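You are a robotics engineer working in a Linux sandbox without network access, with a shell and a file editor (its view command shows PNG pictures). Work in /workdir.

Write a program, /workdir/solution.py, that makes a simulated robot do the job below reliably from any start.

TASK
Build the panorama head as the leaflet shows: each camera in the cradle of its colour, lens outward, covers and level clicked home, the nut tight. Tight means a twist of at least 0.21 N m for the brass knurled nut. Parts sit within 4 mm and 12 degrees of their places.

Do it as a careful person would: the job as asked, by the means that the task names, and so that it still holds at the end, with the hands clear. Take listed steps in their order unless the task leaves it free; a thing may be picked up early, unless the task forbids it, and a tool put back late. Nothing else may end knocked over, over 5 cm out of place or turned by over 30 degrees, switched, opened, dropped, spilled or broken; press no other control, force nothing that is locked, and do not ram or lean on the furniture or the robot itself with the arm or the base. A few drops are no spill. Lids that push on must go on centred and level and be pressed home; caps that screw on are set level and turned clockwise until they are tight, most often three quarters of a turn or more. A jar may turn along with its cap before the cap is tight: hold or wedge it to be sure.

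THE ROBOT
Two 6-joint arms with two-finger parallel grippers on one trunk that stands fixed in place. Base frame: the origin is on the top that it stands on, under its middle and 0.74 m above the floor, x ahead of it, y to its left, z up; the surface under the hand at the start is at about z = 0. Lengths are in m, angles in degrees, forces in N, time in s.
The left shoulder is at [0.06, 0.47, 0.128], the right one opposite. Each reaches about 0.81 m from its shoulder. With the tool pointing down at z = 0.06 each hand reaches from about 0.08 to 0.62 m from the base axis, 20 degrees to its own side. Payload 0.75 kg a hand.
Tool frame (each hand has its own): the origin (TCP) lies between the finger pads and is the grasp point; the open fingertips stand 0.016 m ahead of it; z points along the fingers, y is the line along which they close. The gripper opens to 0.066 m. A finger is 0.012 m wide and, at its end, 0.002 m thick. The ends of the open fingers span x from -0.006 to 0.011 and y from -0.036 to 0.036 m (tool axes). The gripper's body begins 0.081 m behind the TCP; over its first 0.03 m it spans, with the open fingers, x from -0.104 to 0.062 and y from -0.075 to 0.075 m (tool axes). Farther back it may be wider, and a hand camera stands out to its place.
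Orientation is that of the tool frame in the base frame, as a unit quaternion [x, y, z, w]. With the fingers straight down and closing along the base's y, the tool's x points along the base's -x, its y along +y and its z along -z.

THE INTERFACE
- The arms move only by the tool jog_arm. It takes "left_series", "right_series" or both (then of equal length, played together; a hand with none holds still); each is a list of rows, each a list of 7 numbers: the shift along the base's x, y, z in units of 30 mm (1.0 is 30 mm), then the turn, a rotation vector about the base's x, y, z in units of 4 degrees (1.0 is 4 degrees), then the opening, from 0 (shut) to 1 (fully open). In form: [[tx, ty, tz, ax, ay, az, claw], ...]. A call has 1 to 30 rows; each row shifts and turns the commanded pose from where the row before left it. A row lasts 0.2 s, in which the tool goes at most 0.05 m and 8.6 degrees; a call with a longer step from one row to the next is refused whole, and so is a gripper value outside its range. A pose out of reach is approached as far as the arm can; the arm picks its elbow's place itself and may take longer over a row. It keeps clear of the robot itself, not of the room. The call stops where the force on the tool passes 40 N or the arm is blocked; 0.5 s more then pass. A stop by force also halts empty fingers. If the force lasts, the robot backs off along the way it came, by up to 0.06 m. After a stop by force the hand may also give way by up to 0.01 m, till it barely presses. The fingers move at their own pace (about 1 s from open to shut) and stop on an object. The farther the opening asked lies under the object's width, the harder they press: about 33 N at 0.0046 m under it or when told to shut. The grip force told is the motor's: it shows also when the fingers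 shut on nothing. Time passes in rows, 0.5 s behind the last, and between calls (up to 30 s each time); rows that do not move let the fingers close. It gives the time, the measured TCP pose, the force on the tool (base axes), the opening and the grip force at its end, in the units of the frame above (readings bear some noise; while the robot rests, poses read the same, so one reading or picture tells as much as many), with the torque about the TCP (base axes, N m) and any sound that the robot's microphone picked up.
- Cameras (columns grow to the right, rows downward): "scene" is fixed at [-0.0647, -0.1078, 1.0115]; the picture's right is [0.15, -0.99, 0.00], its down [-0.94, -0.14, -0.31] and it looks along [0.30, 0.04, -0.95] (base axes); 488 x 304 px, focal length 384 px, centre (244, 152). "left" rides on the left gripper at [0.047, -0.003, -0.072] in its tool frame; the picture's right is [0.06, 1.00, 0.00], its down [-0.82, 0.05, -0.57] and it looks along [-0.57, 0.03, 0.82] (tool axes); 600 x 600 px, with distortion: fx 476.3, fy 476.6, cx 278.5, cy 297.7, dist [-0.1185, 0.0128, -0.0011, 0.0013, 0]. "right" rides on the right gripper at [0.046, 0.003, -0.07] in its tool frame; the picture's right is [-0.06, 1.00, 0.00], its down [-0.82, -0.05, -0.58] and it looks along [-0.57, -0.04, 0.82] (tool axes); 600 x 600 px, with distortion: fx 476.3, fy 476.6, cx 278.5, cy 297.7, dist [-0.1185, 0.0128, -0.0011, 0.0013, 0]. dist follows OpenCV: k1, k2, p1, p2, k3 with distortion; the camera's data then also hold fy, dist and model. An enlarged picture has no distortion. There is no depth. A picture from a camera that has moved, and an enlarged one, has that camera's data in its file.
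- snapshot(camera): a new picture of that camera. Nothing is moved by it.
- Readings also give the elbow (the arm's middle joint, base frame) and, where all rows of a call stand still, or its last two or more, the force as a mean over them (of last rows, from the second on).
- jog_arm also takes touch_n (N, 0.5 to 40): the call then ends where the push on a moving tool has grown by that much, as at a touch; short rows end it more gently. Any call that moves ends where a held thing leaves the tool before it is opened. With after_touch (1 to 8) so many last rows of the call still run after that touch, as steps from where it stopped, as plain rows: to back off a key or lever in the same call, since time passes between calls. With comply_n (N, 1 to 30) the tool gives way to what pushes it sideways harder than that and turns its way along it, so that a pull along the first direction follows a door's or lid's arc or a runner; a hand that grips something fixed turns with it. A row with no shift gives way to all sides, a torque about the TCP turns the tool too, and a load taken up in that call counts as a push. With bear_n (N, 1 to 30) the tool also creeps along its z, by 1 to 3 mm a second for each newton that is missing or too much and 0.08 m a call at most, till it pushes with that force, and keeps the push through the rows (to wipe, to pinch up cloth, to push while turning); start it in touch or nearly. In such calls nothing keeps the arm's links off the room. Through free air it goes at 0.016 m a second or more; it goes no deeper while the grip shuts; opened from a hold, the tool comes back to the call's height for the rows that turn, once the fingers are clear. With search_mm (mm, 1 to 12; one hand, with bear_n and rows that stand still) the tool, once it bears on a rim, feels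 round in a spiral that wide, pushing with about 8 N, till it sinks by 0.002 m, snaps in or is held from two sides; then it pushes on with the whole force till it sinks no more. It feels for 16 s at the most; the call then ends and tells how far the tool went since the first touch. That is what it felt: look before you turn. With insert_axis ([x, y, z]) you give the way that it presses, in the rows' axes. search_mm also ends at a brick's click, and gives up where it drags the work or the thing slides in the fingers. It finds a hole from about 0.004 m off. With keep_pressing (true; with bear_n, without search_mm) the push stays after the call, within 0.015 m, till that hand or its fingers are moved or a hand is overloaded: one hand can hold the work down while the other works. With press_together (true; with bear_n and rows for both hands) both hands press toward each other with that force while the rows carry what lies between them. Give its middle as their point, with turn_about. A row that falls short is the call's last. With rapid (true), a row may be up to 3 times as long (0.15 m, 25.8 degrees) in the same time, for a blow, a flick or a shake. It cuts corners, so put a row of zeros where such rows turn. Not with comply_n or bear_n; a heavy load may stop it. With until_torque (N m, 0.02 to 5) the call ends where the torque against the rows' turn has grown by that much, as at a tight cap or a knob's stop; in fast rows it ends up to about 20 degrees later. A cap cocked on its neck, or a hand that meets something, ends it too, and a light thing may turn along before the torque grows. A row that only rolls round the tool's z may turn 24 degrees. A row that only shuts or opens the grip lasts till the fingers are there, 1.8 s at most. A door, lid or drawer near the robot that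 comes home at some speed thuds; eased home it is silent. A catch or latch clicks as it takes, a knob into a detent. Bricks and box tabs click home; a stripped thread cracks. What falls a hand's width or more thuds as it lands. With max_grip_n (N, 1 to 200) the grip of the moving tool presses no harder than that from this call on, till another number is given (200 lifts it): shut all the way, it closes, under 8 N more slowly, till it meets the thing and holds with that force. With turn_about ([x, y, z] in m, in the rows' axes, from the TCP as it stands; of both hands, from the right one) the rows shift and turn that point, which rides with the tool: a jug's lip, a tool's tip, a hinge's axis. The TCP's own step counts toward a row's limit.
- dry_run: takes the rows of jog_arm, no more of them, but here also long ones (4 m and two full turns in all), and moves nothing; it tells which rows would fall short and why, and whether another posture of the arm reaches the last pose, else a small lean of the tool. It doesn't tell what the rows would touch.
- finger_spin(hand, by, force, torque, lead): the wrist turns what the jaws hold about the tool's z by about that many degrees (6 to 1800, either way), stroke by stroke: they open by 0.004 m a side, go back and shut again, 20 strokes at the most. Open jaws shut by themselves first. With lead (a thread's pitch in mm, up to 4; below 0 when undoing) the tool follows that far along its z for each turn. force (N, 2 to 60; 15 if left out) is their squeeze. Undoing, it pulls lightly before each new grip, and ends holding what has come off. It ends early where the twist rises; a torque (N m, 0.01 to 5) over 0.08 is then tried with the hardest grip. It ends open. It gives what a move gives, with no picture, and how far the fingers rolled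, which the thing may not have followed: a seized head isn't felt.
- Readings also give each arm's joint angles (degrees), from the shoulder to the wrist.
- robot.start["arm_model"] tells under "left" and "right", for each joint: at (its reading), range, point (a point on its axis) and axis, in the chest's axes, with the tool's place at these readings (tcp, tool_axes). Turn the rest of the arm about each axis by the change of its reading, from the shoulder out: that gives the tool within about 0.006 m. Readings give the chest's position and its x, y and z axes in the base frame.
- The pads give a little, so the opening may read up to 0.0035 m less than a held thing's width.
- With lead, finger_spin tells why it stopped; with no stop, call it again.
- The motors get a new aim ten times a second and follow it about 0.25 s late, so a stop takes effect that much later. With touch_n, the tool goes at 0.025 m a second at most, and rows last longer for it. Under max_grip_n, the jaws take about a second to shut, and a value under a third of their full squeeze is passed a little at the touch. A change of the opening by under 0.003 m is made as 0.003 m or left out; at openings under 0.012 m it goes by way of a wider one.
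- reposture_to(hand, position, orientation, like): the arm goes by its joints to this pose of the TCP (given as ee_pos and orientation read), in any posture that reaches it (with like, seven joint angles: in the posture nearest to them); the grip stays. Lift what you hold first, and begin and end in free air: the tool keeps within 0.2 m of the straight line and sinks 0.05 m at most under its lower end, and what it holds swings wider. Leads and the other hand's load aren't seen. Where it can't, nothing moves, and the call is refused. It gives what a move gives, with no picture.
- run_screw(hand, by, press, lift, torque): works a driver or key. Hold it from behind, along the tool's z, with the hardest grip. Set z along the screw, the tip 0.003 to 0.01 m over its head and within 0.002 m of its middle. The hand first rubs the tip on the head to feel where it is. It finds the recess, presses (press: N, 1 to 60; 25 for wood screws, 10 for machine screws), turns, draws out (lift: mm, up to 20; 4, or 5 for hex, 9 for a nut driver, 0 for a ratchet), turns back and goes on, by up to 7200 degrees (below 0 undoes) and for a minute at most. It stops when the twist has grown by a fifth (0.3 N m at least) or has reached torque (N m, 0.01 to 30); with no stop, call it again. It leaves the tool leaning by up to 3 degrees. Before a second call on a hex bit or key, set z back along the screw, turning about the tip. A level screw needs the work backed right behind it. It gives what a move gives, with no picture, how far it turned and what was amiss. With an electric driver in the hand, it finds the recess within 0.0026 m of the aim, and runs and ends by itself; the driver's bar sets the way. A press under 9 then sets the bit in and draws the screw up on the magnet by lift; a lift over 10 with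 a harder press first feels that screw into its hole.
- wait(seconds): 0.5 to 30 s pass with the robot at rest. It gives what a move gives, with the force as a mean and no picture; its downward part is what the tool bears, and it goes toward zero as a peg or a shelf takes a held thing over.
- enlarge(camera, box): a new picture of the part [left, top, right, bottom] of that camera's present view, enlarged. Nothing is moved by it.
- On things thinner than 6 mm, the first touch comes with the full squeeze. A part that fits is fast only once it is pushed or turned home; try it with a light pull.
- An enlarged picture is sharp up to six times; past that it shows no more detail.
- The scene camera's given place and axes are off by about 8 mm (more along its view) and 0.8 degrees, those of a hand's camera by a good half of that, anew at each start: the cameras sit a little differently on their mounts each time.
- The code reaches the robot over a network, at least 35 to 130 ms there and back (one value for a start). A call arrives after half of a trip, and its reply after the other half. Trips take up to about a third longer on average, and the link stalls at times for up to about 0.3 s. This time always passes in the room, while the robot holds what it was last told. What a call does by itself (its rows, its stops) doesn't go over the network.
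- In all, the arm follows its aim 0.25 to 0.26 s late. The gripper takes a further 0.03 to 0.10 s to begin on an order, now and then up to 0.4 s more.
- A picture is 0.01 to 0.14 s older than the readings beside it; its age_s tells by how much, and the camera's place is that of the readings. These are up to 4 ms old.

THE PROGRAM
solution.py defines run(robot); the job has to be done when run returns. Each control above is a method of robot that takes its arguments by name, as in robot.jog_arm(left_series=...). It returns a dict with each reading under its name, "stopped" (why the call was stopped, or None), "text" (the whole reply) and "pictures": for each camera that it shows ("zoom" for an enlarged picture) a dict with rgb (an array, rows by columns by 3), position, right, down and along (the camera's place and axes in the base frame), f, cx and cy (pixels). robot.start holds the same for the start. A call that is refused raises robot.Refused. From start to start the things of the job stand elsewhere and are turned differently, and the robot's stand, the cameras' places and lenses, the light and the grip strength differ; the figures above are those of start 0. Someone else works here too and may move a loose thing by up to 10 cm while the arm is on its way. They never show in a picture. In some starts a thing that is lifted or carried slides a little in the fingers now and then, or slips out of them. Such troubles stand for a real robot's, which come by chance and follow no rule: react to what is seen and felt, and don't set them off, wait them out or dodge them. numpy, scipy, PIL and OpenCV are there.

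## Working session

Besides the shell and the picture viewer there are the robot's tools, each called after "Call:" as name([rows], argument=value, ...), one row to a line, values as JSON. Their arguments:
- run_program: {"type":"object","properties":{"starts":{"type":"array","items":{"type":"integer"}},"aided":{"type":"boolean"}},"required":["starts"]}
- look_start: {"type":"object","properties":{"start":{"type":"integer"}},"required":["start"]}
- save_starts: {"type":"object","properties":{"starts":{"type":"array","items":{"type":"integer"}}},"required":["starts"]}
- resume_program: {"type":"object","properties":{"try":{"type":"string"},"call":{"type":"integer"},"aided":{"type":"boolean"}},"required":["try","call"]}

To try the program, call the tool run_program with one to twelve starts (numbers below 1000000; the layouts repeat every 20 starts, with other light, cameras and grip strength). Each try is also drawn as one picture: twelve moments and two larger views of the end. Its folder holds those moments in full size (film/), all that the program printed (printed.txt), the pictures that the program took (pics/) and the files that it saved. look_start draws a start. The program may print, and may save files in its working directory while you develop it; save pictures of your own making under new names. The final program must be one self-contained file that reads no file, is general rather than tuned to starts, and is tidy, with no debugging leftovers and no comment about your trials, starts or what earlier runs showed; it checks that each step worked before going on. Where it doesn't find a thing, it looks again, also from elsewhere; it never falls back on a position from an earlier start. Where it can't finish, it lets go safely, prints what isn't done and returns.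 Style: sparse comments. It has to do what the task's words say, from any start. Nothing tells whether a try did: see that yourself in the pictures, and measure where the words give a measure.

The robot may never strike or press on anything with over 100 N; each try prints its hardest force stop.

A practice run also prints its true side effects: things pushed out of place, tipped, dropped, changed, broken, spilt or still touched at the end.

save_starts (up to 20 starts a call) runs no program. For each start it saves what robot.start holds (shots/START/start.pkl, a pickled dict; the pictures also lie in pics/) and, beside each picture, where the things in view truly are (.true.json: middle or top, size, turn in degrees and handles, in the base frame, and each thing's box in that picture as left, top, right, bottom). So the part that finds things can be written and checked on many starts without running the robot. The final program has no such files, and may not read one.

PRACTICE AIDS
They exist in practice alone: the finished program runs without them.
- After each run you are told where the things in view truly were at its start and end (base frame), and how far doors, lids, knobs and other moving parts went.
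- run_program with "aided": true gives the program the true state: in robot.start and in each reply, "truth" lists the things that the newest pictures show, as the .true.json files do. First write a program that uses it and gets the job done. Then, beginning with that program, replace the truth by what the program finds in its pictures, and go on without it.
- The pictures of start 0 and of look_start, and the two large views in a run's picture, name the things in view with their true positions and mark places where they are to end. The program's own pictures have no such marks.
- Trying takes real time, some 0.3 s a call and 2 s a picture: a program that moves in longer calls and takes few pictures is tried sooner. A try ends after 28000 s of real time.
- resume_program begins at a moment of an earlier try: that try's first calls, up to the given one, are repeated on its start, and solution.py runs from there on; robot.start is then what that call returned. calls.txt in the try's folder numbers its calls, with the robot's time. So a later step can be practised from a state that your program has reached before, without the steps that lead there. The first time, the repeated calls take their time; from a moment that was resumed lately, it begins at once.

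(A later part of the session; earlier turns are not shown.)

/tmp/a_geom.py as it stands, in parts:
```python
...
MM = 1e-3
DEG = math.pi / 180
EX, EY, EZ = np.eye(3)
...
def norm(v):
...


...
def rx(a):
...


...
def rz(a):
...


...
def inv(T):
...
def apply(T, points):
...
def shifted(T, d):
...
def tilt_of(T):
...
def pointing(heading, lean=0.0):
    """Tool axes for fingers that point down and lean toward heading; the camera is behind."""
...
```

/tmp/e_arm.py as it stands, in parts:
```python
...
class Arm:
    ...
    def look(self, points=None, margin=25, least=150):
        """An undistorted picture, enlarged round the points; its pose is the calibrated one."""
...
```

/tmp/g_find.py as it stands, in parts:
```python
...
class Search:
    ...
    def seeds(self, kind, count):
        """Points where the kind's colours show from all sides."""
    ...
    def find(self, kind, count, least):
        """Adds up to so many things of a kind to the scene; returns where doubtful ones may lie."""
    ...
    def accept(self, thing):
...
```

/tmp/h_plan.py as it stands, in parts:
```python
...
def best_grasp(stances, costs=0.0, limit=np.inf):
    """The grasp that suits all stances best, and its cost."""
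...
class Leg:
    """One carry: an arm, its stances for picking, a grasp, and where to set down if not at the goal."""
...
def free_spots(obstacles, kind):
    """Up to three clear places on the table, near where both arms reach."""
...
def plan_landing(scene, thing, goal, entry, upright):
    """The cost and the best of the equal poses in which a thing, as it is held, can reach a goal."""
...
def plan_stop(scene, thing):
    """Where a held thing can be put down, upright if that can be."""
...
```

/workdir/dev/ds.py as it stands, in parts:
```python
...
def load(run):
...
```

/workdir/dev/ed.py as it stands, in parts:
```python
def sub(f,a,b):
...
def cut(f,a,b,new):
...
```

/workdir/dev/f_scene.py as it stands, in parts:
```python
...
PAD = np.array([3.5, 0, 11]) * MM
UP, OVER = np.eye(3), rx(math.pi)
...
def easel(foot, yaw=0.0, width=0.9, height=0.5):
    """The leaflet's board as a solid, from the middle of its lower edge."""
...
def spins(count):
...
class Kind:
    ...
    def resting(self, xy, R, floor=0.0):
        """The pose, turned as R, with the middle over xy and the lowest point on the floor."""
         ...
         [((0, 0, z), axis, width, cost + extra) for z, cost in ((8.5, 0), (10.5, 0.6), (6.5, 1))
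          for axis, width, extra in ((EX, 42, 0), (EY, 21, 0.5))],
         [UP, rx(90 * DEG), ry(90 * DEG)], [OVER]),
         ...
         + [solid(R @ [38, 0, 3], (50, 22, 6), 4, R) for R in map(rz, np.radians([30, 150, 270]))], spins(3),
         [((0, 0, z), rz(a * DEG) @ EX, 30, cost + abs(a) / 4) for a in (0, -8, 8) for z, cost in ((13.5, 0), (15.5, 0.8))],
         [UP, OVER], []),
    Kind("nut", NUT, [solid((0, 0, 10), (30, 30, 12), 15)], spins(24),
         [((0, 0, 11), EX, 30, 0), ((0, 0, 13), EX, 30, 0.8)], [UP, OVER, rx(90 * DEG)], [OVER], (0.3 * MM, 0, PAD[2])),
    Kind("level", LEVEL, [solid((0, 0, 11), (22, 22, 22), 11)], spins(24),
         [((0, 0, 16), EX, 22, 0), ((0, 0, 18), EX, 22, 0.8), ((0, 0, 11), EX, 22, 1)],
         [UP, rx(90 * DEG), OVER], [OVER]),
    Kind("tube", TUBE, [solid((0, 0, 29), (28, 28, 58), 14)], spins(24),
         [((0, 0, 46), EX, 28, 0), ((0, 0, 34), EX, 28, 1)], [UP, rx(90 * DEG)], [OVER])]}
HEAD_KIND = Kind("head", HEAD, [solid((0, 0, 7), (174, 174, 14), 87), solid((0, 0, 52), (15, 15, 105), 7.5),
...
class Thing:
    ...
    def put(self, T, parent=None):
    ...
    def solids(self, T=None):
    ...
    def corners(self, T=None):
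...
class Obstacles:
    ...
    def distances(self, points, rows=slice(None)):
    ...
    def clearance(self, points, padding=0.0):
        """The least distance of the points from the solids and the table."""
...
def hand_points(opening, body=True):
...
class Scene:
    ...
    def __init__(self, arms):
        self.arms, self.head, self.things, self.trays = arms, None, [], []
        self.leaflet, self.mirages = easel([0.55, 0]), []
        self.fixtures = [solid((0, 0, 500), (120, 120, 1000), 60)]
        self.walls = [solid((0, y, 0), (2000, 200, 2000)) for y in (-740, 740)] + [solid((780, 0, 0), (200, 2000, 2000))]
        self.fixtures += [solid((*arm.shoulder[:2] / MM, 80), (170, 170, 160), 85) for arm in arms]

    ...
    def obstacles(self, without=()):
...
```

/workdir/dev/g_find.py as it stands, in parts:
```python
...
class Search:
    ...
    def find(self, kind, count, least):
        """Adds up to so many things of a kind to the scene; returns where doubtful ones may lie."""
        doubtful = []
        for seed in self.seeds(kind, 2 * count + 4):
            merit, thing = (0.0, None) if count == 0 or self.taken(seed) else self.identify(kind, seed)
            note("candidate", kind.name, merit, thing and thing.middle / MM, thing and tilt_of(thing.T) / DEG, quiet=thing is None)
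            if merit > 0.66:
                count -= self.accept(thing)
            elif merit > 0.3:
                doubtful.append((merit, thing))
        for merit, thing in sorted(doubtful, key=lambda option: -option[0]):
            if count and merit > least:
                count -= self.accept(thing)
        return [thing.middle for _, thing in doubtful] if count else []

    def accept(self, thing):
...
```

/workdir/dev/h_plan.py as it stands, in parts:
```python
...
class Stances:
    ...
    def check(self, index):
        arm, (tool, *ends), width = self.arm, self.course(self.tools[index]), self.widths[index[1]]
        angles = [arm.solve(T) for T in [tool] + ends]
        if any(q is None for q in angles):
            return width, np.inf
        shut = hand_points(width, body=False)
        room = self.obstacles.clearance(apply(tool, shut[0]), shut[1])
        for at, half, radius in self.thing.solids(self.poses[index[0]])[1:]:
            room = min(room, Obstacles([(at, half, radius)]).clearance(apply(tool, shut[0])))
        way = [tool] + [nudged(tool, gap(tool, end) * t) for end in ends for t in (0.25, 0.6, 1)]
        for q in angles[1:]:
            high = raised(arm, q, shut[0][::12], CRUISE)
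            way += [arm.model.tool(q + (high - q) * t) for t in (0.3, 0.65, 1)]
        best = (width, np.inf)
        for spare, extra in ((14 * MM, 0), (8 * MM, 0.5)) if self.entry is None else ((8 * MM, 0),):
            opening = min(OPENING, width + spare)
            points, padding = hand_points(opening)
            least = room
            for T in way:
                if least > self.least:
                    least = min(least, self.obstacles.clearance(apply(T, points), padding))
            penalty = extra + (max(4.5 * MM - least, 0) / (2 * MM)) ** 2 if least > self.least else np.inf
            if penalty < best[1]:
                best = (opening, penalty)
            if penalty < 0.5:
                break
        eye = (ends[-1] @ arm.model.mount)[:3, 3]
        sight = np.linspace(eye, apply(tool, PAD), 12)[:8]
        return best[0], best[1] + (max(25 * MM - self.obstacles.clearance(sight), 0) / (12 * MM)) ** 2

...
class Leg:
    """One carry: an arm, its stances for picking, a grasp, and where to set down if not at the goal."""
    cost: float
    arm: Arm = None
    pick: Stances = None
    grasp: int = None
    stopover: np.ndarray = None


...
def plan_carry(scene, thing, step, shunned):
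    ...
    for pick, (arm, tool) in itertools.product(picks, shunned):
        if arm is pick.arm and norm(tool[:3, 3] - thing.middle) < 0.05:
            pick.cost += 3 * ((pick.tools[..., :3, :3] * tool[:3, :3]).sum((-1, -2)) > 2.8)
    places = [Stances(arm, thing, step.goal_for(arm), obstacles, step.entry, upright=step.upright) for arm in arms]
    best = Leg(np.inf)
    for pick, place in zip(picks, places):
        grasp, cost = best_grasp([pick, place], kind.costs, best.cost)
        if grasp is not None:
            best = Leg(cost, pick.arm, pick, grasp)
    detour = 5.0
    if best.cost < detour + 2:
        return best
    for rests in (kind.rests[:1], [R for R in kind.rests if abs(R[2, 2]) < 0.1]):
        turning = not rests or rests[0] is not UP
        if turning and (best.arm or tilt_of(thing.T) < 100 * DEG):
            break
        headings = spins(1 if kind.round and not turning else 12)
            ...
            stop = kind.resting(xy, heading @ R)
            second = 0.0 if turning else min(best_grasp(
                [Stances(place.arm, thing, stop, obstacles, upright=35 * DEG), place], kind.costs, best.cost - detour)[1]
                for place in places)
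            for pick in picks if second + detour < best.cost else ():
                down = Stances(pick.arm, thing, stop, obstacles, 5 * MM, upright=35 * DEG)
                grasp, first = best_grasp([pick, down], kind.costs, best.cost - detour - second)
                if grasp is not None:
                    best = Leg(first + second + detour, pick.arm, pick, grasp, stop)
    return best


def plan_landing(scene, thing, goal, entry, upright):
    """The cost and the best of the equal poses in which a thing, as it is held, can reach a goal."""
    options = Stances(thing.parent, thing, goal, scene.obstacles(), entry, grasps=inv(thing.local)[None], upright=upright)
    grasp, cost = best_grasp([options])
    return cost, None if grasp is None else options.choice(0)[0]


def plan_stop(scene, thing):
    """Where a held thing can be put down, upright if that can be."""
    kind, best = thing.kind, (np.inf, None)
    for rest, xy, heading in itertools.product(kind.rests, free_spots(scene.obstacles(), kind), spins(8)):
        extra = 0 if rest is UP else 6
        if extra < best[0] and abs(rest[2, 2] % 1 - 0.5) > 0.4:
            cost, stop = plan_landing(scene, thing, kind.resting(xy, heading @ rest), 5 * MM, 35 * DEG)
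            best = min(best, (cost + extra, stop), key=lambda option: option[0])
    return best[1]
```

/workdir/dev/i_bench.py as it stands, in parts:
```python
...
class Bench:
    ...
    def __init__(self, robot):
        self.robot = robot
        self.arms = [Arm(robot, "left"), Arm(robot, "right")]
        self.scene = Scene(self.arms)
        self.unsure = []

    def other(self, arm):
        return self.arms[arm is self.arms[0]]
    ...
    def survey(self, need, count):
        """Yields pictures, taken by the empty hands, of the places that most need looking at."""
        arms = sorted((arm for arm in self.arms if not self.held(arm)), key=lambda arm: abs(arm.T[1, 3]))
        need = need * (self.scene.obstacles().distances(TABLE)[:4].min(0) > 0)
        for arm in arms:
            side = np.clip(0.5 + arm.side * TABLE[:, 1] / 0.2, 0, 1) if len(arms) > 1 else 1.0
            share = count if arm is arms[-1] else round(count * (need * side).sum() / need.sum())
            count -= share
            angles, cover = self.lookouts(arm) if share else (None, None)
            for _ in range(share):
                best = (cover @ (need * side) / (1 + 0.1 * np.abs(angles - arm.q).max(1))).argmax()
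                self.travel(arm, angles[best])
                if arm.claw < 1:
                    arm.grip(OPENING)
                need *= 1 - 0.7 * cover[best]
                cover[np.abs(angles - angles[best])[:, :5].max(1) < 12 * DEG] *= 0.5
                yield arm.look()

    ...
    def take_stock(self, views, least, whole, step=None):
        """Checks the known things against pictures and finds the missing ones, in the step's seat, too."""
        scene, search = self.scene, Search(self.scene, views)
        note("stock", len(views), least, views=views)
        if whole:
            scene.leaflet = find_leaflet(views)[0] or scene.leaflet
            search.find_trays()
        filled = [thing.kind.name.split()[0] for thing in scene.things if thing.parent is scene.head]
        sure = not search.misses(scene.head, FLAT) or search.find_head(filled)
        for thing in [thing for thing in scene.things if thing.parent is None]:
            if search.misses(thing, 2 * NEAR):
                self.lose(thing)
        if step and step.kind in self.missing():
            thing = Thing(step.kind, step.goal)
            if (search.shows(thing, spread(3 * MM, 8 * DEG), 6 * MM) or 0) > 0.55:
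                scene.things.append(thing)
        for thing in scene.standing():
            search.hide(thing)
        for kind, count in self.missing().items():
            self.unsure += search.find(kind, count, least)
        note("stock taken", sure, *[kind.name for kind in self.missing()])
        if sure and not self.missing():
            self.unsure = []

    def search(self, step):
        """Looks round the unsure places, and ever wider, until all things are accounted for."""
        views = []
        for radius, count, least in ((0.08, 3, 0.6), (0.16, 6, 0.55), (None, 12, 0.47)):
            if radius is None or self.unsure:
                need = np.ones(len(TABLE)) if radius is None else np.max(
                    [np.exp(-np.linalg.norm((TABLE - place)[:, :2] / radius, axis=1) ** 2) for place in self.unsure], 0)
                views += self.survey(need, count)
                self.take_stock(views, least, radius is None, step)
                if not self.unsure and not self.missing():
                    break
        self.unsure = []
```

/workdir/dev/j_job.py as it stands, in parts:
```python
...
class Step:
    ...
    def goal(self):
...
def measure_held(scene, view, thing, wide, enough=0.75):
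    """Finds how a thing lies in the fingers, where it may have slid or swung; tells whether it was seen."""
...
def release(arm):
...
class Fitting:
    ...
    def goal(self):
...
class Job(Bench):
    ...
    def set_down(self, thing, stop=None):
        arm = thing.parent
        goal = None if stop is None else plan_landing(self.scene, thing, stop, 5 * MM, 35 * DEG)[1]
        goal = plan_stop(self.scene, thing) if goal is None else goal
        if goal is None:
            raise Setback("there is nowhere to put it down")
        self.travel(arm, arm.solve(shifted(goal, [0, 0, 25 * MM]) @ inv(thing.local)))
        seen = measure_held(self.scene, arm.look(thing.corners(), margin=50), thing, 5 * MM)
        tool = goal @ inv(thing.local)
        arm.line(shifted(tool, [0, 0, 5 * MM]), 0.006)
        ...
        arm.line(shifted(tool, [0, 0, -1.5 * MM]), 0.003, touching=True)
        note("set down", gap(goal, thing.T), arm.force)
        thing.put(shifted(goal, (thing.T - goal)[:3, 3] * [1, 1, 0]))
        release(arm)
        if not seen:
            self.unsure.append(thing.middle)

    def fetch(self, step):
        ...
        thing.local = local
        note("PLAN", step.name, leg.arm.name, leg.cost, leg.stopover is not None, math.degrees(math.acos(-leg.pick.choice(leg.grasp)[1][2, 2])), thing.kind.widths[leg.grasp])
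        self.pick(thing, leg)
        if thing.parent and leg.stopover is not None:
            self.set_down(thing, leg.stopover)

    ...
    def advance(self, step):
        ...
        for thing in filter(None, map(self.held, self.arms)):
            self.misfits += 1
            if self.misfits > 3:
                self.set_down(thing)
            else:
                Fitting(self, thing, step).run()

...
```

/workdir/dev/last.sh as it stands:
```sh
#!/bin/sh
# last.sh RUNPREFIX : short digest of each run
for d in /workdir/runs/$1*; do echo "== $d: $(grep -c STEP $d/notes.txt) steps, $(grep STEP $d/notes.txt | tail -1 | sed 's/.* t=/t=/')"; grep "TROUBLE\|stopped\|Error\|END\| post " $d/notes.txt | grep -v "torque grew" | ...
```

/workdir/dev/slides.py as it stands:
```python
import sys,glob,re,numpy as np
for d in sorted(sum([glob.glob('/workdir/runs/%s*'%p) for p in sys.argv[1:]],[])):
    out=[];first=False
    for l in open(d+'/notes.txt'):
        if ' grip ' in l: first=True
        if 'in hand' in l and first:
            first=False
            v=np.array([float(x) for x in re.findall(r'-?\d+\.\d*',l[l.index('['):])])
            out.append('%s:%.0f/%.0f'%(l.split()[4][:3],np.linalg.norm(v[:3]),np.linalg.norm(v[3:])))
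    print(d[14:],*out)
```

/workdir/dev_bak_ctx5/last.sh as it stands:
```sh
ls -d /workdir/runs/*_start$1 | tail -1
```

```bash
cd /workdir/dev; grep -n -A4 "^def pointing\|^def tilt_of\|^def eased" a_geom.py e_arm.py | grep -v '"""' | cut -d- -f3- | cut -c1-140; python - <<'E'
from ed import *
sub('f_scene.py','''for z, cost in ((13.5, 0), (15.5, 0.8))],
         [UP, OVER], []),''','''for z, cost in ((13.5, 0), (15.5, 0.8))]
         + [(rz(30 * DEG) @ [50, 0, 3], rz(30 * DEG) @ EY, 22, 5)], [UP, OVER], []),''')
sub('f_scene.py','''[((0, 0, 11), EX, 30, 0), ((0, 0, 13), EX, 30, 0.8)], [UP, OVER, rx(90 * DEG)], [OVER], (0.3 * MM, 0, PAD[2])),''',
'''[((0, 0, 11), EX, 30, 0), ((0, 0, 13), EX, 30, 0.8), ((7, 0, 8), EZ, 16, 5)],
         [UP, OVER, rx(90 * DEG)], [OVER], (0.3 * MM, 0, PAD[2])),''')
sub('f_scene.py','''((0, 0, 11), EX, 22, 1)],''','''((0, 0, 11), EX, 22, 1), ((0, 0, 11), EZ, 22, 5)],''')
sub('f_scene.py','''[((0, 0, 46), EX, 28, 0), ((0, 0, 34), EX, 28, 1)], [UP''','''[((0, 0, 46), EX, 28, 0), ((0, 0, 34), EX, 28, 1), ((10, 0, 29), EZ, 58, 5)], [UP''')
sub('f_scene.py','''((EX, 42, 0), (EY, 21, 0.5))],''','''((EX, 42, 0), (EY, 21, 0.5))] + [((x, 0, 6.5), EZ, 13, 5) for x in (-17, 17)],''')
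sub('f_scene.py','''self.leaflet, self.mirages = easel([0.55, 0]), []''','''self.leaflet, self.mirages, self.suspects = easel([0.55, 0]), [], {}''')
sub('h_plan.py','''        for at, half, radius in self.thing.solids(self.poses[index[0]])[1:]:
            room = min(room, Obstacles([(at, half, radius)]).clearance(apply(tool, shut[0])))
''','''        own = Obstacles(self.thing.solids(self.poses[index[0]]))
        beside = np.argsort(own.distances(apply(tool, PAD)[None])[:, 0])[1:]
        room = own.distances(apply(tool, shut[0]), beside).min(initial=room)
''')
sub('h_plan.py','''    """One carry: an arm, its stances for picking, a grasp, and where to set down if not at the goal."""
    cost: float
    arm: Arm = None
    pick: Stances = None
    grasp: int = None
    stopover: np.ndarray = None
''','''    """One carry: an arm, its stances for picking, a grasp, and whether it ends at the goal or at a stopover."""
    cost: float
    arm: Arm = None
    pick: Stances = None
    grasp: int = None
    direct: bool = False
    stopover: np.ndarray = None
''')
sub('h_plan.py','best = Leg(cost, pick.arm, pick, grasp)','best = Leg(cost, pick.arm, pick, grasp, True)')
cut('h_plan.py','''                    best = Leg(first + second + detour, pick.arm, pick, grasp, stop)''','def plan_landing','''                    best = Leg(first + second + detour, pick.arm, pick, grasp, False, stop)
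    for pick in () if best.arm else picks:
        grasp, cost = best_grasp([pick], kind.costs + 30 + np.arccos(-kind.grasps[:, 2, 2].clip(-1, 1)) / (8 * DEG), best.cost)
        if grasp is not None:
            best = Leg(cost, pick.arm, pick, grasp)
    return best


''')
cut('h_plan.py','def plan_stop',None,'''def plan_stop(scene, thing):
    """Where a held thing can be let go: on its foot, or else as nearly upright as the hand can bring it."""
    turns = spins(8) + [pointing(heading * DEG, lean * DEG) @ thing.local[:3, :3]
                        for heading in range(0, 360, 30) for lean in range(-60, 61, 10)]
    points, padding = hand_points(thing.parent.opening + 9 * MM)
    options = []
    for xy, R in itertools.product(free_spots(scene.obstacles(), thing.kind), turns):
        stop = thing.kind.resting(xy, R)
        drop = max(0.0, 1 * MM - (apply(stop @ inv(thing.local), points)[:, 2] - padding).min())
        options.append((4 * (R[2, 2] < 1) + tilt_of(stop) / (8 * DEG) + drop / (4 * MM), shifted(stop, drop * EZ)))
    best = (np.inf, None)
    for extra, stop in sorted(options, key=lambda option: option[0]):
        if extra < best[0]:
            cost, stop = plan_landing(scene, thing, stop, 5 * MM, 35 * DEG)
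            best = min(best, (cost + extra, stop), key=lambda option: option[0])
    return best[1]
''')
sub('j_job.py','''        thing.put(shifted(goal, (thing.T - goal)[:3, 3] * [1, 1, 0]))
        release(arm)
        if not seen:
            self.unsure.append(thing.middle)
''','''        thing.put(shifted(goal, (thing.T - goal)[:3, 3] * [1, 1, 0]))
        release(arm)
        if not seen or all(norm(goal[2, :3] - rest[2]) > 3 * DEG for rest in thing.kind.rests):
            self.unsure.append(thing.middle)
''')
sub('j_job.py','if thing.parent and leg.stopover is not None:','if thing.parent and not leg.direct:')
sub('j_job.py','leg.stopover is not None, math','leg.direct, leg.stopover is not None, math')
sub('j_job.py','''            self.misfits += 1
            if self.misfits > 3:''','''            self.misfits += 1
            if self.misfits > 1:
                measure_held(self.scene, thing.parent.look(thing.corners(), margin=60), thing, 5 * MM)
            if self.misfits > 3:''')
sub('g_find.py','''        for seed in self.seeds(kind, 2 * count + 4):''','''        for seed in self.scene.suspects.get(kind, []) + list(self.seeds(kind, 2 * count + 4)):''')
sub('g_find.py','''        for merit, thing in sorted(doubtful, key=lambda option: -option[0]):
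            if count and merit > least:
                count -= self.accept(thing)
        return [thing.middle for _, thing in doubtful] if count else []
''','''        places = []
        for merit, thing in sorted(doubtful, key=lambda option: -option[0]):
            if count and merit > least:
                count -= self.accept(thing)
            elif count and all(norm(thing.middle - place) > 15 * MM for place in places):
                places.append(thing.middle)
        self.scene.suspects[kind] = places[:count + 1]
''')
sub('g_find.py','''"""Adds up to so many things of a kind to the scene; returns where doubtful ones may lie."""''','''"""Adds up to so many things of a kind to the scene, and notes where doubtful ones may lie."""''')
sub('i_bench.py','''            self.unsure += search.find(kind, count, least)
''','''            search.find(kind, count, least)
            self.unsure += scene.suspects[kind]
''')
sub('i_bench.py','''        views = []
        for radius, count, least''','''        views = []
        self.unsure += self.scene.suspects.get(step.kind, [])
        for radius, count, least''')
sub('i_bench.py','''                best = (cover @ (need * side) / (1 + 0.1 * np.abs(angles - arm.q).max(1))).argmax()
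''','''                effort = 1 + 0.1 * np.abs(angles - arm.q).max(1) + 0.15 * self.random.random(len(angles))
                best = (cover @ (need * side) / effort).argmax()
''')
sub('i_bench.py','''        self.unsure = []

    def other''','''        self.unsure, self.random = [], np.random.default_rng(0)

    def other''')
E
sed -n '/^Tight/,$p' /dev/null; grep -n -B12 -A6 "left the tool" ../runs/028_start13/notes.txt | cut -c1-140 | tail -20
```

```text
a_geom.py:83:def tilt_of(T):
    return math.acos(min(1.0, max(-1.0, T[2, 2])))


def wrap(a):

a_geom.py:101:def pointing(heading, lean=0.0):
    return rz(heading) @ ry(math.pi - lean)



e_arm.py:10:def eased(rows):
    t = np.linspace(0, 1, rows + 1)[1:]
    return t * t * (3 - 2 * t)


437- 640 nut #189 nut found 0.89/149 [ 0.2  0.4 -0.  -0.8  0.9  0. ]
438- 643 regrip 0.75 [-0.1  0.6  1.5  0.   0.2 -0. ] 29.2mm 3.6mm
439- 644 stroke 154.59 0.23 [-3.  -2.4  0.1] 28.6mm
440- 647 head #190 head found 0.90/121 [-0.2 -0.1  0.1 -0.  -0.   0. ]
441- 647 base #191 clamp found 0.74/77 [-0.1 -0.1 -0.  -0.   0.  -0. ]
442- 647 nut #192 nut found 0.91/141 [ 0.3  0.4 -0.  -0.9  0.8  0. ]
443- 652 regrip 0.61 [-1.5 -0.6 -0.8 -0.5  1.3  0.4] 29.2mm 2.5mm
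444- 653 stroke 154.98 0.33 [ 2.6  3.5 -0.3] 28.6mm
445- 656 head #193 head found 0.87/122 [ 0.2  0.  -0.2 -0.  -0.   0. ]
446- 656 base #194 clamp found 0.79/75 [ 0. -0.  0. -0.  0.  0.]
447- 656 nut #195 nut found 0.95/140 [ 0.3  0.3  0.1 -0.8  0.8  0. ]
448- 662 regrip 0.83 [ 0.3  0.2 -0.4  0.4 -0.8 -0.1] 29.2mm 1.4mm
449: 664   ~ stopped in row 25 (right hand): the held thing left the tool; the commanded pose is now the measured one
450: 664 TROUBLE Setback('the right arm was stopped: stopped in row 25 (right hand): the held thing left the tool; the commanded pose is now
451- 664 STEP the nut 3 t=1283 cpu=85
452- 672 head #196 head found 0.82/131 [-0.   0.  -0.1 -0.   0.  -0. ]
453- 672 base #197 clamp found 0.80/84 [ 0.   0.  -0.   0.   0.   0.1]
454- 672 nut #198 nut found 0.90/156 [ 0.3  0.3 -0.4 -0.9  1.   0. ]
455- 677 regrip 0.92 [ 0.1  0.8  2.9 -0.1 -1.4  0. ] 29.2mm 1.0mm
456- 678   ~ stopped in row 14 (right hand): the torque grew by the amount asked; the commanded pose is now the measured one
```

```bash
cd /workdir/dev; python - <<'E'
import pickle, numpy as np
d=pickle.load(open('../runs/028_start13/log.pkl','rb'))
for k in range(660,668):
    n,a,r=d['calls'][k]
    print(k+1,n,len(a.get('right_series',[])),r.get('time'),np.round(r.get('right_ee_pos',[0]),4),r.get('right_opening'),r.get('right_grasp_force'),r.get('right_ft_force'),r.get('right_moment'),r.get('right_joint angles',[0])[-1])
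E
cat > y.py <<'E'
RESUME = ('028_start18', 467)
def hook(job):
    global GRIP
    GRIP = 200.0
E
sh build.sh x_common.py y.py; cat build.sh
```

```text
661 jog_arm 2 1267.7 [ 0.3682 -0.0344  0.1156] 0.0445 0.0 [7.8, 8.9, 1.9] [-0.11, 0.1, -0.01] -154.7
662 jog_arm 2 1269.6 [ 0.3679 -0.0343  0.1158] 0.0292 16.0 [4.9, 8.0, -0.9] [-0.08, 0.09, -0.02] -154.7
663 jog_arm 30 1277.1 [ 0.3671 -0.0347  0.1166] 0.0286 15.9 [0.6, 1.6, -1.2] [-0.02, 0.02, 0.02] -4.7
664 jog_arm 30 1283.2 [ 0.3667 -0.0345  0.124 ] 0.0 25.7 [-1.0, -3.9, -1.4] [0.07, -0.11, 0.01] 118.6
665 jog_arm 0 1285.1 [ 0.3667 -0.0345  0.1241] 0.0 25.0 [-1.0, -3.1, -0.8] [0.08, -0.05, -0.02] 118.6
666 jog_arm 6 1286.9 [ 0.3667 -0.0344  0.1243] 0.0 26.2 [-1.4, -1.8, -1.1] [0.1, -0.06, 0.02] 118.6
667 jog_arm 2 1288.2 [ 0.3667 -0.0344  0.1243] 0.01 0.0 [0.0, -0.2, -0.6] [-0.02, 0.0, 0.02] 118.6
668 jog_arm 10 1290.8 [ 0.3667 -0.0347  0.1538] 0.044 0.1 [-1.2, -1.0, -2.6] [0.13, -0.08, 0.01] 118.6
2553 ../solution.py
#!/bin/sh
# build.sh [extra files]: concatenates the modules (+ experiment) into solution.py
cd /workdir/dev; cat [a-k]_*.py "$@" > ../solution.py; python -c "import ast;ast.parse(open('/workdir/solution.py').read())" && wc -l ../solution.py
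```

Call:
resume_program(try="028_start18", call=467, aided=true)

```text
start 18: the program ran to its end; ended at 1115 s after 153 calls; force stops 0; side effects: none; picture: runs/029_start18/film.png
truly, at the start (base frame, m): round steel head middle [0.368, 0.0, 0.052], turned -90.0 degrees; red mini camera middle [0.27, 0.293, 0.026], turned -118.0 degrees; yellow power cell middle [0.305, 0.217, 0.021], turned -10.0 degrees; green mini camera middle [0.45, 0.287, 0.026], turned -82.0 degrees; yellow power cell middle [0.421, 0.202, 0.021], turned 20.0 degrees; blue mini camera middle [0.537, 0.132, 0.022], turned 88.0 degrees; yellow power cell middle [0.251, 0.174, 0.021], turned -137.0 degrees; silver spacer tube middle [0.338, -0.169, 0.033], turned -90.0 degrees; orange three-armed clamp middle [0.434, -0.235, 0.013], turned -90.0 degrees; black cell cover middle [0.324, -0.244, 0.011], turned 35.0 degrees; black cell cover middle [0.263, -0.308, 0.011], turned -173.0 degrees; black cell cover middle [0.21, -0.246, 0.007], turned -116.0 degrees; brass knurled nut middle [0.448, -0.118, 0.01], turned 71.0 degrees; white bubble level middle [0.408, -0.321, 0.015], turned 147.0 degrees; green camera tray middle [0.368, 0.235, 0.007], turned -90.0 degrees; green clamp parts tray middle [0.368, -0.235, 0.005], turned -90.0 degrees
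truly, at the end (base frame, m): round steel head middle [0.345, 0.007, 0.052], turned -95.0 degrees; red mini camera middle [0.29, 0.011, 0.036], turned -95.0 degrees; yellow power cell middle [0.292, 0.011, 0.05], turned 84.0 degrees; green mini camera middle [0.367, -0.043, 0.036], turned 25.0 degrees; yellow power cell middle [0.366, -0.04, 0.05], turned 25.0 degrees; blue mini camera middle [0.377, 0.051, 0.036], turned 145.0 degrees; yellow power cell middle [0.375, 0.049, 0.05], turned 145.0 degrees; silver spacer tube middle [0.345, 0.006, 0.043], turned -17.0 degrees; orange three-armed clamp middle [0.333, 0.008, 0.081], turned -95.0 degrees; black cell cover middle [0.375, 0.049, 0.065], turned 145.0 degrees; black cell cover middle [0.292, 0.011, 0.065], turned -94.0 degrees; black cell cover middle [0.366, -0.04, 0.065], turned -152.0 degrees; brass knurled nut middle [0.345, 0.007, 0.098], turned -172.0 degrees; white bubble level middle [0.307, -0.047, 0.025], turned -106.0 degrees; teal t-shirt middle [0.357, -0.556, 0.032], its own corners (two of the hem, then the upper outer ends) [[0.343, -0.471, 0.002], [0.361, -0.548, 0.001], [0.259, -0.604, 0.001], [0.431, -0.499, 0.001]], the middle of its top edge [0.329, -0.646, 0.002], 21% lying open; green clamp parts tray middle [0.368, -0.235, 0.005], turned -90.0 degrees
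The panorama head is built.
```

```bash
cd /workdir/dev; sh last.sh 029; grep -n "grip \|in hand\|PLAN" ../runs/029_start18/notes.txt | cut -c1-130 | head
```

```text
== /workdir/runs/029_start18: 4 steps, t=960 cpu=4
 476   ~ stopped in row 8 (right hand): the held thing left the tool; the commanded pose is now the measured one
 476 TROUBLE Setback('the right arm was stopped: stopped in row 8 (right hand): the held thing left the tool; the commanded pose is now the measured o
 620 END 
2: 467 PLAN the clamp right 1.10 True False 7.42 30.0mm
8: 474 grip 28.1mm 30.0mm
17: 487 PLAN the clamp right 1.14 True False 7.87 30.0mm
23: 494 grip 28.3mm 30.0mm
24: 497 in hand #5 clamp found 0.65/97 [ 0.1  0.4 -4.5  4.5  1.1  0.1]
26: 499 in hand #7 clamp found 0.63/97 [-0.1  0.1 -0.2  0.1  0.2 -0. ]
31: 505 in hand #9 clamp found 0.64/86 [-0.3  0.3 -0.1  0.3  0.6  0.4]
36: 509 PLAN the nut right 1.18 True False 15.66 30.0mm
42: 517 grip 28.3mm 30.0mm
43: 521 in hand #12 nut found 0.89/146 [ 0.9  0.4 -0.1  0.4  0.2  0. ]
```

```bash
cd /workdir/dev; sh build.sh x_common.py
```

```text
2549 ../solution.py
```

Call:
run_program(starts=[24,25,26,47,30,31], aided=true)

```text
start 24: the program ran to its end; ended at 1147 s after 622 calls; force stops 0; side effects: none; picture: runs/030_start24/film.png
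truly, at the start (base frame, m): round steel head middle [0.278, 0.064, 0.052], turned 175.0 degrees; red mini camera middle [0.24, 0.337, 0.026], turned -87.0 degrees; yellow power cell middle [0.36, 0.249, 0.021], turned 121.0 degrees; green mini camera middle [0.298, 0.356, 0.026], turned 129.0 degrees; yellow power cell middle [0.3, 0.281, 0.021], turned -124.0 degrees; blue mini camera middle [0.377, 0.309, 0.026], turned -87.0 degrees; yellow power cell middle [0.435, 0.269, 0.021], turned 128.0 degrees; silver spacer tube middle [0.277, -0.331, 0.029], turned 171.0 degrees; orange three-armed clamp middle [0.384, -0.185, 0.013], turned -90.0 degrees; black cell cover middle [0.269, -0.163, 0.011], turned -120.0 degrees; black cell cover middle [0.244, -0.22, 0.011], turned -169.0 degrees; black cell cover middle [0.063, -0.189, 0.007], turned -120.0 degrees; brass knurled nut middle [0.293, -0.095, 0.012], turned -96.0 degrees; white bubble level middle [0.383, -0.303, 0.011], turned 11.0 degrees; green clamp parts tray middle [0.318, -0.185, 0.005], turned -90.0 degrees; panorama head leaflet middle [0.597, 0.003, 0.133], turned -89.0 degrees
truly, at the end (base frame, m): round steel head middle [0.278, 0.064, 0.052], turned 175.0 degrees; red mini camera middle [0.282, 0.118, 0.036], turned 175.0 degrees; yellow power cell middle [0.23, 0.041, 0.05], turned -64.0 degrees; green mini camera middle [0.228, 0.04, 0.036], turned -65.0 degrees; yellow power cell middle [0.319, 0.034, 0.05], turned -125.0 degrees; blue mini camera middle [0.322, 0.032, 0.036], turned 55.0 degrees; yellow power cell middle [0.282, 0.115, 0.05], turned -4.0 degrees; silver spacer tube middle [0.278, 0.065, 0.043], turned -145.0 degrees; orange three-armed clamp middle [0.267, 0.058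, 0.081], turned -65.0 degrees; black cell cover middle [0.281, 0.115, 0.065], turned 175.0 degrees; black cell cover middle [0.23, 0.041, 0.065], turned 115.0 degrees; black cell cover middle [0.32, 0.034, 0.065], turned -125.0 degrees; brass knurled nut middle [0.278, 0.064, 0.098], turned 73.0 degrees; white bubble level middle [0.224, 0.101, 0.025], turned 6.0 degrees; teal t-shirt middle [0.307, -0.506, 0.032], its own corners (two of the hem, then the upper outer ends) [[0.293, -0.421, 0.002], [0.311, -0.498, 0.001], [0.209, -0.554, 0.001], [0.381, -0.449, 0.001]], the middle of its top edge [0.279, -0.596, 0.002], 21% lying open; towel middle [0.301, 0.565, 0.029], its own corners [[0.396, 0.522, 0.005], [0.363, 0.614, 0.001], [0.217, 0.573, 0.001], [0.258, 0.509, 0.001]], 29% lying open
The panorama head is built.

start 25: the program ran to its end; ended at 1328 s after 717 calls; force stops 0; side effects: none; picture: runs/030_start25/film.png
truly, at the start (base frame, m): round steel head middle [0.328, -0.071, 0.052], turned 86.0 degrees; red mini camera middle [0.31, 0.258, 0.026], turned -119.0 degrees; yellow power cell middle [0.245, 0.318, 0.017], turned -47.0 degrees; green mini camera middle [0.394, 0.242, 0.026], turned 110.0 degrees; yellow power cell middle [0.41, 0.154, 0.021], turned -29.0 degrees; blue mini camera middle [0.449, 0.225, 0.026], turned -94.0 degrees; yellow power cell middle [0.282, 0.181, 0.021], turned -175.0 degrees; silver spacer tube middle [0.323, -0.235, 0.033], turned -68.0 degrees; orange three-armed clamp middle [0.434, -0.285, 0.013], turned -90.0 degrees; black cell cover middle [0.276, -0.219, 0.011], turned -90.0 degrees; black cell cover middle [0.153, -0.355, 0.007], turned 153.0 degrees; black cell cover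 middle [0.261, -0.305, 0.011], turned 143.0 degrees; brass knurled nut middle [0.514, -0.183, 0.01], turned 115.0 degrees; white bubble level middle [0.22, -0.218, 0.011], turned -47.0 degrees; green camera tray middle [0.365, 0.189, 0.007], turned -94.0 degrees; green clamp parts tray middle [0.368, -0.285, 0.005], turned -90.0 degrees
truly, at the end (base frame, m): round steel head middle [0.328, -0.074, 0.052], turned 85.0 degrees; red mini camera middle [0.382, -0.079, 0.036], turned 85.0 degrees; green mini camera middle [0.305, -0.023, 0.036], turned -155.0 degrees; yellow power cell middle [0.306, -0.025, 0.05], turned 25.0 degrees; blue mini camera middle [0.296, -0.117, 0.036], turned -35.0 degrees; yellow power cell middle [0.297, -0.115, 0.05], turned 145.0 degrees; silver spacer tube middle [0.328, -0.074, 0.043], turned -74.0 degrees; orange three-armed clamp middle [0.321, -0.084, 0.081], turned -36.0 degrees; black cell cover middle [0.298, -0.115, 0.065], turned -35.0 degrees; black cell cover middle [0.306, -0.026, 0.065], turned -155.0 degrees; black cell cover middle [0.379, -0.079, 0.065], turned -95.0 degrees; brass knurled nut middle [0.328, -0.074, 0.098], turned -50.0 degrees; white bubble level middle [0.366, -0.02, 0.025], turned 34.0 degrees; towel middle [0.351, 0.465, 0.029], its own corners [[0.446, 0.422, 0.005], [0.413, 0.514, 0.001], [0.267, 0.473, 0.001], [0.308, 0.409, 0.001]], 29% lying open; green clamp parts tray middle [0.367, -0.285, 0.005], turned -90.0 degrees; teal t-shirt middle [0.357, -0.606, 0.032], its own corners (two of the hem, then the upper outer ends) [[0.343, -0.521, 0.002], [0.361, -0.598, 0.001], [0.259, -0.654, 0.001], [0.431, -0.549, 0.001]], the middle of its top edge [0.329, -0.696, 0.002], 21% lying open
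The panorama head is built.

start 26: the program ran to its end; ended at 1607 s after 795 calls; force stops 2, the hardest at 46 N; side effects: none; picture: runs/030_start26/film.png
truly, at the start (base frame, m): round steel head middle [0.362, -0.007, 0.052], turned -163.0 degrees; red mini camera middle [0.306, 0.271, 0.026], turned -155.0 degrees; yellow power cell middle [0.324, 0.165, 0.021], turned -175.0 degrees; green mini camera middle [0.367, 0.278, 0.026], turned -88.0 degrees; yellow power cell middle [0.249, 0.272, 0.021], turned 106.0 degrees; blue mini camera middle [0.47, 0.253, 0.026], turned 54.0 degrees; yellow power cell middle [0.25, 0.22, 0.021], turned -96.0 degrees; silver spacer tube middle [0.327, -0.201, 0.033], turned 129.0 degrees; orange three-armed clamp middle [0.43, -0.228, 0.013], turned 0.0 degrees; black cell cover middle [0.282, -0.15, 0.011], turned 23.0 degrees; black cell cover middle [0.269, -0.276, 0.011], turned 113.0 degrees; black cell cover middle [0.166, -0.311, 0.007], turned -12.0 degrees; brass knurled nut middle [0.353, -0.327, 0.013], turned -76.0 degrees; white bubble level middle [0.4, -0.148, 0.015], turned -25.0 degrees; green camera tray middle [0.367, 0.236, 0.007], turned -88.0 degrees; green clamp parts tray middle [0.368, -0.235, 0.005], turned -90.0 degrees
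truly, at the end (base frame, m): round steel head middle [0.362, -0.007, 0.052], turned -163.0 degrees; red mini camera middle [0.346, 0.045, 0.036], turned -164.0 degrees; yellow power cell middle [0.411, -0.02, 0.05], turned 77.0 degrees; green mini camera middle [0.137, 0.063, 0.022], turned 0.0 degrees; yellow power cell middle [0.347, 0.042, 0.05], turned 17.0 degrees; blue mini camera middle [0.415, -0.02, 0.036], turned 76.0 degrees; yellow power cell middle [0.137, 0.065, 0.036], turned 0.0 degrees; silver spacer tube middle [0.361, -0.007, 0.043], turned 132.0 degrees; orange three-armed clamp middle [0.43, -0.228, 0.013], turned 0.0 degrees; black cell cover middle [0.22, -0.454, 0.007], turned -52.0 degrees; black cell cover middle [0.331, -0.041, 0.025], turned 136.0 degrees; black cell cover middle [0.412, -0.019, 0.065], turned 75.0 degrees; brass knurled nut middle [0.353, -0.327, 0.013], turned -76.0 degrees; white bubble level middle [0.298, 0.008, 0.025], turned -48.0 degrees; towel middle [0.351, 0.515, 0.029], its own corners [[0.446, 0.472, 0.005], [0.413, 0.565, 0.001], [0.267, 0.523, 0.001], [0.308, 0.459, 0.001]], 29% lying open; teal t-shirt middle [0.358, -0.556, 0.032], its own corners (two of the hem, then the upper outer ends) [[0.343, -0.47, 0.002], [0.361, -0.548, 0.001], [0.259, -0.604, 0.001], [0.431, -0.499, 0.001]], the middle of its top edge [0.33, -0.646, 0.002], 21% lying open
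Not done: the green camera's cover, the red camera's cover, the clamp, the nut, tightening the nut

start 47: the program ran to its end; ended at 1119 s after 595 calls; force stops 0; side effects: none; picture: runs/030_start47/film.png
truly, at the start (base frame, m): round steel head middle [0.367, 0.026, 0.052], turned 92.0 degrees; red mini camera middle [0.263, 0.265, 0.026], turned -91.0 degrees; yellow power cell middle [0.475, 0.149, 0.021], turned 67.0 degrees; green mini camera middle [0.355, 0.261, 0.026], turned 35.0 degrees; yellow power cell middle [0.22, 0.316, 0.017], turned -70.0 degrees; blue mini camera middle [0.433, 0.29, 0.026], turned -131.0 degrees; yellow power cell middle [0.278, 0.351, 0.017], turned -165.0 degrees; silver spacer tube middle [0.336, -0.148, 0.033], turned 10.0 degrees; orange three-armed clamp middle [0.451, -0.231, 0.013], turned 31.0 degrees; black cell cover middle [0.276, -0.169, 0.011], turned -90.0 degrees; black cell cover middle [0.156, -0.27, 0.007], turned 103.0 degrees; black cell cover middle [0.177, -0.338, 0.007], turned 57.0 degrees; brass knurled nut middle [0.428, -0.362, 0.008], turned 60.0 degrees; white bubble level middle [0.318, -0.238, 0.015], turned -15.0 degrees; green clamp parts tray middle [0.368, -0.234, 0.005], turned -90.0 degrees; green camera tray middle [0.368, 0.235, 0.007], turned -90.0 degrees
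truly, at the end (base frame, m): round steel head middle [0.366, 0.026, 0.052], turned 92.0 degrees; red mini camera middle [0.42, 0.027, 0.036], turned 92.0 degrees; yellow power cell middle [0.339, 0.069, 0.05], turned 32.0 degrees; green mini camera middle [0.337, 0.072, 0.036], turned -148.0 degrees; blue mini camera middle [0.34, -0.021, 0.036], turned -28.0 degrees; yellow power cell middle [0.341, -0.018, 0.05], turned -30.0 degrees; silver spacer tube middle [0.367, 0.026, 0.043], turned 2.0 degrees; orange three-armed clamp middle [0.378, 0.026, 0.081], turned 91.0 degrees; black cell cover middle [0.339, 0.069, 0.065], turned 33.0 degrees; black cell cover middle [0.417, 0.027, 0.065], turned -88.0 degrees; black cell cover middle [0.341, -0.019, 0.065], turned 153.0 degrees; brass knurled nut middle [0.366, 0.026, 0.098], turned -134.0 degrees; white bubble level middle [0.398, 0.084, 0.025], turned 78.0 degrees; towel middle [0.351, 0.515, 0.029], its own corners [[0.446, 0.472, 0.005], [0.413, 0.565, 0.001], [0.267, 0.523, 0.001], [0.308, 0.459, 0.001]], 29% lying open; teal t-shirt middle [0.358, -0.556, 0.032], its own corners (two of the hem, then the upper outer ends) [[0.343, -0.47, 0.002], [0.361, -0.548, 0.001], [0.259, -0.604, 0.001], [0.431, -0.499, 0.001]], the middle of its top edge [0.33, -0.646, 0.002], 21% lying open; green clamp parts tray middle [0.368, -0.234, 0.005], turned -90.0 degrees
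The panorama head is built.

start 30: the program ran to its end; ended at 1029 s after 564 calls; force stops 0; side effects: none; picture: runs/030_start30/film.png
truly, at the start (base frame, m): round steel head middle [0.29, -0.001, 0.052], turned 89.0 degrees; red mini camera middle [0.241, 0.3, 0.026], turned -58.0 degrees; yellow power cell middle [0.365, 0.183, 0.021], turned 179.0 degrees; green mini camera middle [0.347, 0.325, 0.026], turned -166.0 degrees; yellow power cell middle [0.209, 0.191, 0.021], turned 81.0 degrees; blue mini camera middle [0.417, 0.268, 0.026], turned -93.0 degrees; yellow power cell middle [0.318, 0.268, 0.021], turned 36.0 degrees; silver spacer tube middle [0.269, -0.181, 0.033], turned 21.0 degrees; orange three-armed clamp middle [0.384, -0.235, 0.013], turned -90.0 degrees; black cell cover middle [0.226, -0.169, 0.011], turned -90.0 degrees; black cell cover middle [0.159, -0.274, 0.007], turned 75.0 degrees; brass knurled nut middle [0.298, -0.279, 0.012], turned 93.0 degrees; white bubble level middle [0.288, -0.235, 0.015], turned -90.0 degrees; green clamp parts tray middle [0.318, -0.235, 0.005], turned -90.0 degrees; green camera tray middle [0.327, 0.247, 0.007], turned -92.0 degrees; panorama head leaflet middle [0.598, 0.036, 0.133], turned -90.0 degrees
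truly, at the end (base frame, m): round steel head middle [0.29, -0.001, 0.052], turned 89.0 degrees; red mini camera middle [0.344, -0.002, 0.036], turned 89.0 degrees; yellow power cell middle [0.264, 0.044, 0.05], turned -151.0 degrees; green mini camera middle [0.263, 0.046, 0.036], turned -150.0 degrees; blue mini camera middle [0.261, -0.047, 0.036], turned -31.0 degrees; yellow power cell middle [0.262, -0.044, 0.05], turned -33.0 degrees; silver spacer tube middle [0.289, -0.001, 0.043], turned 6.0 degrees; orange three-armed clamp middle [0.284, -0.011, 0.081], turned -31.0 degrees; black cell cover middle [0.341, -0.002, 0.065], turned -90.0 degrees; black cell cover middle [0.263, -0.045, 0.065], turned 149.0 degrees; black cell cover middle [0.264, 0.044, 0.065], turned 31.0 degrees; brass knurled nut middle [0.29, -0.001, 0.098], turned -73.0 degrees; white bubble level middle [0.324, 0.056, 0.025], turned -39.0 degrees; towel middle [0.301, 0.515, 0.029], its own corners [[0.396, 0.472, 0.005], [0.363, 0.564, 0.001], [0.217, 0.523, 0.001], [0.258, 0.459, 0.001]], 29% lying open; teal t-shirt middle [0.307, -0.556, 0.032], its own corners (two of the hem, then the upper outer ends) [[0.293, -0.471, 0.002], [0.311, -0.548, 0.001], [0.209, -0.604, 0.001], [0.381, -0.499, 0.001]], the middle of its top edge [0.279, -0.646, 0.002], 21% lying open; green clamp parts tray middle [0.318, -0.235, 0.005], turned -90.0 degrees
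The panorama head is built.

start 31: the program ran to its end; ended at 1117 s after 615 calls; force stops 0; side effects: none; picture: runs/030_start31/film.png
truly, at the start (base frame, m): round steel head middle [0.409, 0.033, 0.052], turned -89.0 degrees; red mini camera middle [0.344, 0.233, 0.026], turned 102.0 degrees; yellow power cell middle [0.266, 0.311, 0.021], turned 107.0 degrees; green mini camera middle [0.381, 0.316, 0.026], turned -163.0 degrees; yellow power cell middle [0.483, 0.28, 0.021], turned -17.0 degrees; blue mini camera middle [0.486, 0.356, 0.026], turned 44.0 degrees; yellow power cell middle [0.273, 0.24, 0.021], turned -134.0 degrees; silver spacer tube middle [0.442, -0.272, 0.033], turned 103.0 degrees; orange three-armed clamp middle [0.434, -0.185, 0.013], turned -90.0 degrees; black cell cover middle [0.308, -0.311, 0.007], turned -178.0 degrees; black cell cover middle [0.165, -0.233, 0.007], turned -90.0 degrees; black cell cover middle [0.116, -0.164, 0.007], turned -97.0 degrees; brass knurled nut middle [0.327, -0.179, 0.012], turned -156.0 degrees; white bubble level middle [0.329, -0.112, 0.015], turned 119.0 degrees; green clamp parts tray middle [0.368, -0.185, 0.005], turned -90.0 degrees; green camera tray middle [0.384, 0.29, 0.007], turned -92.0 degrees
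truly, at the end (base frame, m): round steel head middle [0.385, 0.019, 0.052], turned -79.0 degrees; red mini camera middle [0.332, 0.01, 0.036], turned -79.0 degrees; yellow power cell middle [0.419, -0.019, 0.05], turned 41.0 degrees; green mini camera middle [0.421, -0.022, 0.036], turned 41.0 degrees; yellow power cell middle [0.335, 0.01, 0.05], turned 101.0 degrees; blue mini camera middle [0.403, 0.071, 0.036], turned 161.0 degrees; yellow power cell middle [0.401, 0.068, 0.05], turned 161.0 degrees; silver spacer tube middle [0.386, 0.02, 0.043], turned 147.0 degrees; orange three-armed clamp middle [0.393, 0.01, 0.081], turned 41.0 degrees; black cell cover middle [0.335, 0.01, 0.065], turned 101.0 degrees; black cell cover middle [0.419, -0.019, 0.065], turned -139.0 degrees; black cell cover middle [0.402, 0.068, 0.065], turned -20.0 degrees; brass knurled nut middle [0.385, 0.019, 0.098], turned -50.0 degrees; white bubble level middle [0.363, -0.043, 0.025], turned 147.0 degrees; teal t-shirt middle [0.357, -0.506, 0.032], its own corners (two of the hem, then the upper outer ends) [[0.343, -0.421, 0.002], [0.361, -0.498, 0.001], [0.259, -0.554, 0.001], [0.431, -0.449, 0.001]], the middle of its top edge [0.329, -0.596, 0.002], 21% lying open; towel middle [0.351, 0.565, 0.029], its own corners [[0.446, 0.522, 0.005], [0.413, 0.614, 0.001], [0.267, 0.573, 0.001], [0.308, 0.509, 0.001]], 29% lying open
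The panorama head is built.
```

```bash
cd /workdir/dev; sh last.sh 030 16; python slides.py 030
```

```text
== /workdir/runs/030_start24: 17 steps, t=995 cpu=74
 360 TROUBLE Setback('it did not click')
 622 END 
== /workdir/runs/030_start25: 24 steps, t=1152 cpu=66
 171 TROUBLE Setback('it does not go in')
 191 TROUBLE Setback('it does not go in')
 195 TROUBLE Setback('it cannot be fitted as it is held')
 247   ~ stopped in row 9 (left hand): the held thing left the tool; the commanded pose is now the measured one
 247 TROUBLE Setback('the left arm was stopped: stopped in row 9 (left hand): the held thing left the tool; the commanded pose is now the measured one
 395   ~ stopped in row 6 (left hand): the held thing left the tool; the commanded pose is now the measured one
 395 TROUBLE Setback('the left arm was stopped: stopped in row 6 (left hand): the held thing left the tool; the commanded pose is now the measured one
 717 END 
== /workdir/runs/030_start26: 22 steps, t=1471 cpu=133
 383 TROUBLE Setback('it did not click')
 393 TROUBLE Setback('the head is not where it was')
 407 TROUBLE Setback('the head is not where it was')
 421 TROUBLE Setback('the head is not where it was')
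 437   ~ stopped in row 8 (right hand): the force on the tool passed its limit at 46 N (the readings are from after the stop); the commanded pose is n
 437 TROUBLE Setback('the right arm was stopped: stopped in row 8 (right hand): the force on the tool passed its limit at 46 N (the readings are from 
 445   ~ heard: pop stopped in row 9 (right hand): the force on the tool passed its limit at 45 N (the readings are from after the stop); the commande
 445 TROUBLE Setback('the right arm was stopped: stopped in row 9 (right hand): the force on the tool passed its limit at 45 N (the readings are from 
 498 TROUBLE Setback('it is not seen in its seat')
 553 TROUBLE Setback('it is no longer where it was')
 648 TROUBLE Setback('it is not seen in its seat')
 741 TROUBLE Setback('it is not seen in its seat')
 792 TROUBLE Setback('it was not found')
 795 END the green camera's cover the red camera's cover the clamp the nut tightening the nut
== /workdir/runs/030_start30: 15 steps, t=854 cpu=48
 564 END 
== /workdir/runs/030_start31: 18 steps, t=937 cpu=55
  76 post 13.7mm [-42.3 -15.4   0. ] [ 1.  -0.8 -1.  -0.7 -0.1 -0. ]
 340 TROUBLE Setback('it is no longer where it was')
 452   ~ stopped in row 7 (right hand): the held thing left the tool; the commanded pose is now the measured one
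 452 TROUBLE Setback('the right arm was stopped: stopped in row 7 (right hand): the held thing left the tool; the commanded pose is now the measured o
 615 END 
== /workdir/runs/030_start47: 17 steps, t=958 cpu=59
 595 END 
030_start24 tub:2/0 lev:1/0 blu:1/0 gre:4/2 red:1/0 cel:1/0 cel:0/2 cel:1/1 cov:1/1 cov:1/2 cov:1/1 cov:1/0 cla:5/0 nut:1/0 nut:1/0
030_start25 tub:1/0 lev:1/0 blu:3/1 blu:1/0 gre:1/0 red:1/0 cel:1/0 cel:1/0 cel:2/0 cel:1/0 cel:2/1 cov:1/2 cov:1/1 cov:1/0 cla:1/3 nut:1/1 nut:1/0
030_start26 tub:1/1 lev:1/1 blu:1/1 gre:0/0 red:0/0 cel:1/0 cel:0/0 cel:0/0 cov:1/1 cov:1/5 cov:1/5 cov:1/1 cov:1/1 cov:1/1
030_start30 tub:2/0 lev:1/0 blu:0/0 gre:1/0 red:0/0 cel:1/1 cel:1/0 cel:1/1 cov:1/2 cov:1/1 cov:1/0 cla:1/2 nut:1/0
030_start31 tub:0/0 lev:1/0 blu:1/0 gre:1/0 red:0/1 cel:1/1 cel:0/1 cel:1/0 cov:2/0 cov:2/1 cov:1/0 cla:1/0 nut:1/0 nut:1/1
030_start47 tub:0/0 lev:0/0 lev:1/0 blu:2/2 gre:1/0 red:1/0 cel:1/0 cel:1/2 cel:1/3 cov:1/3 cov:1/0 cov:1/1 cla:1/0 nut:1/1 nut:1/0
```

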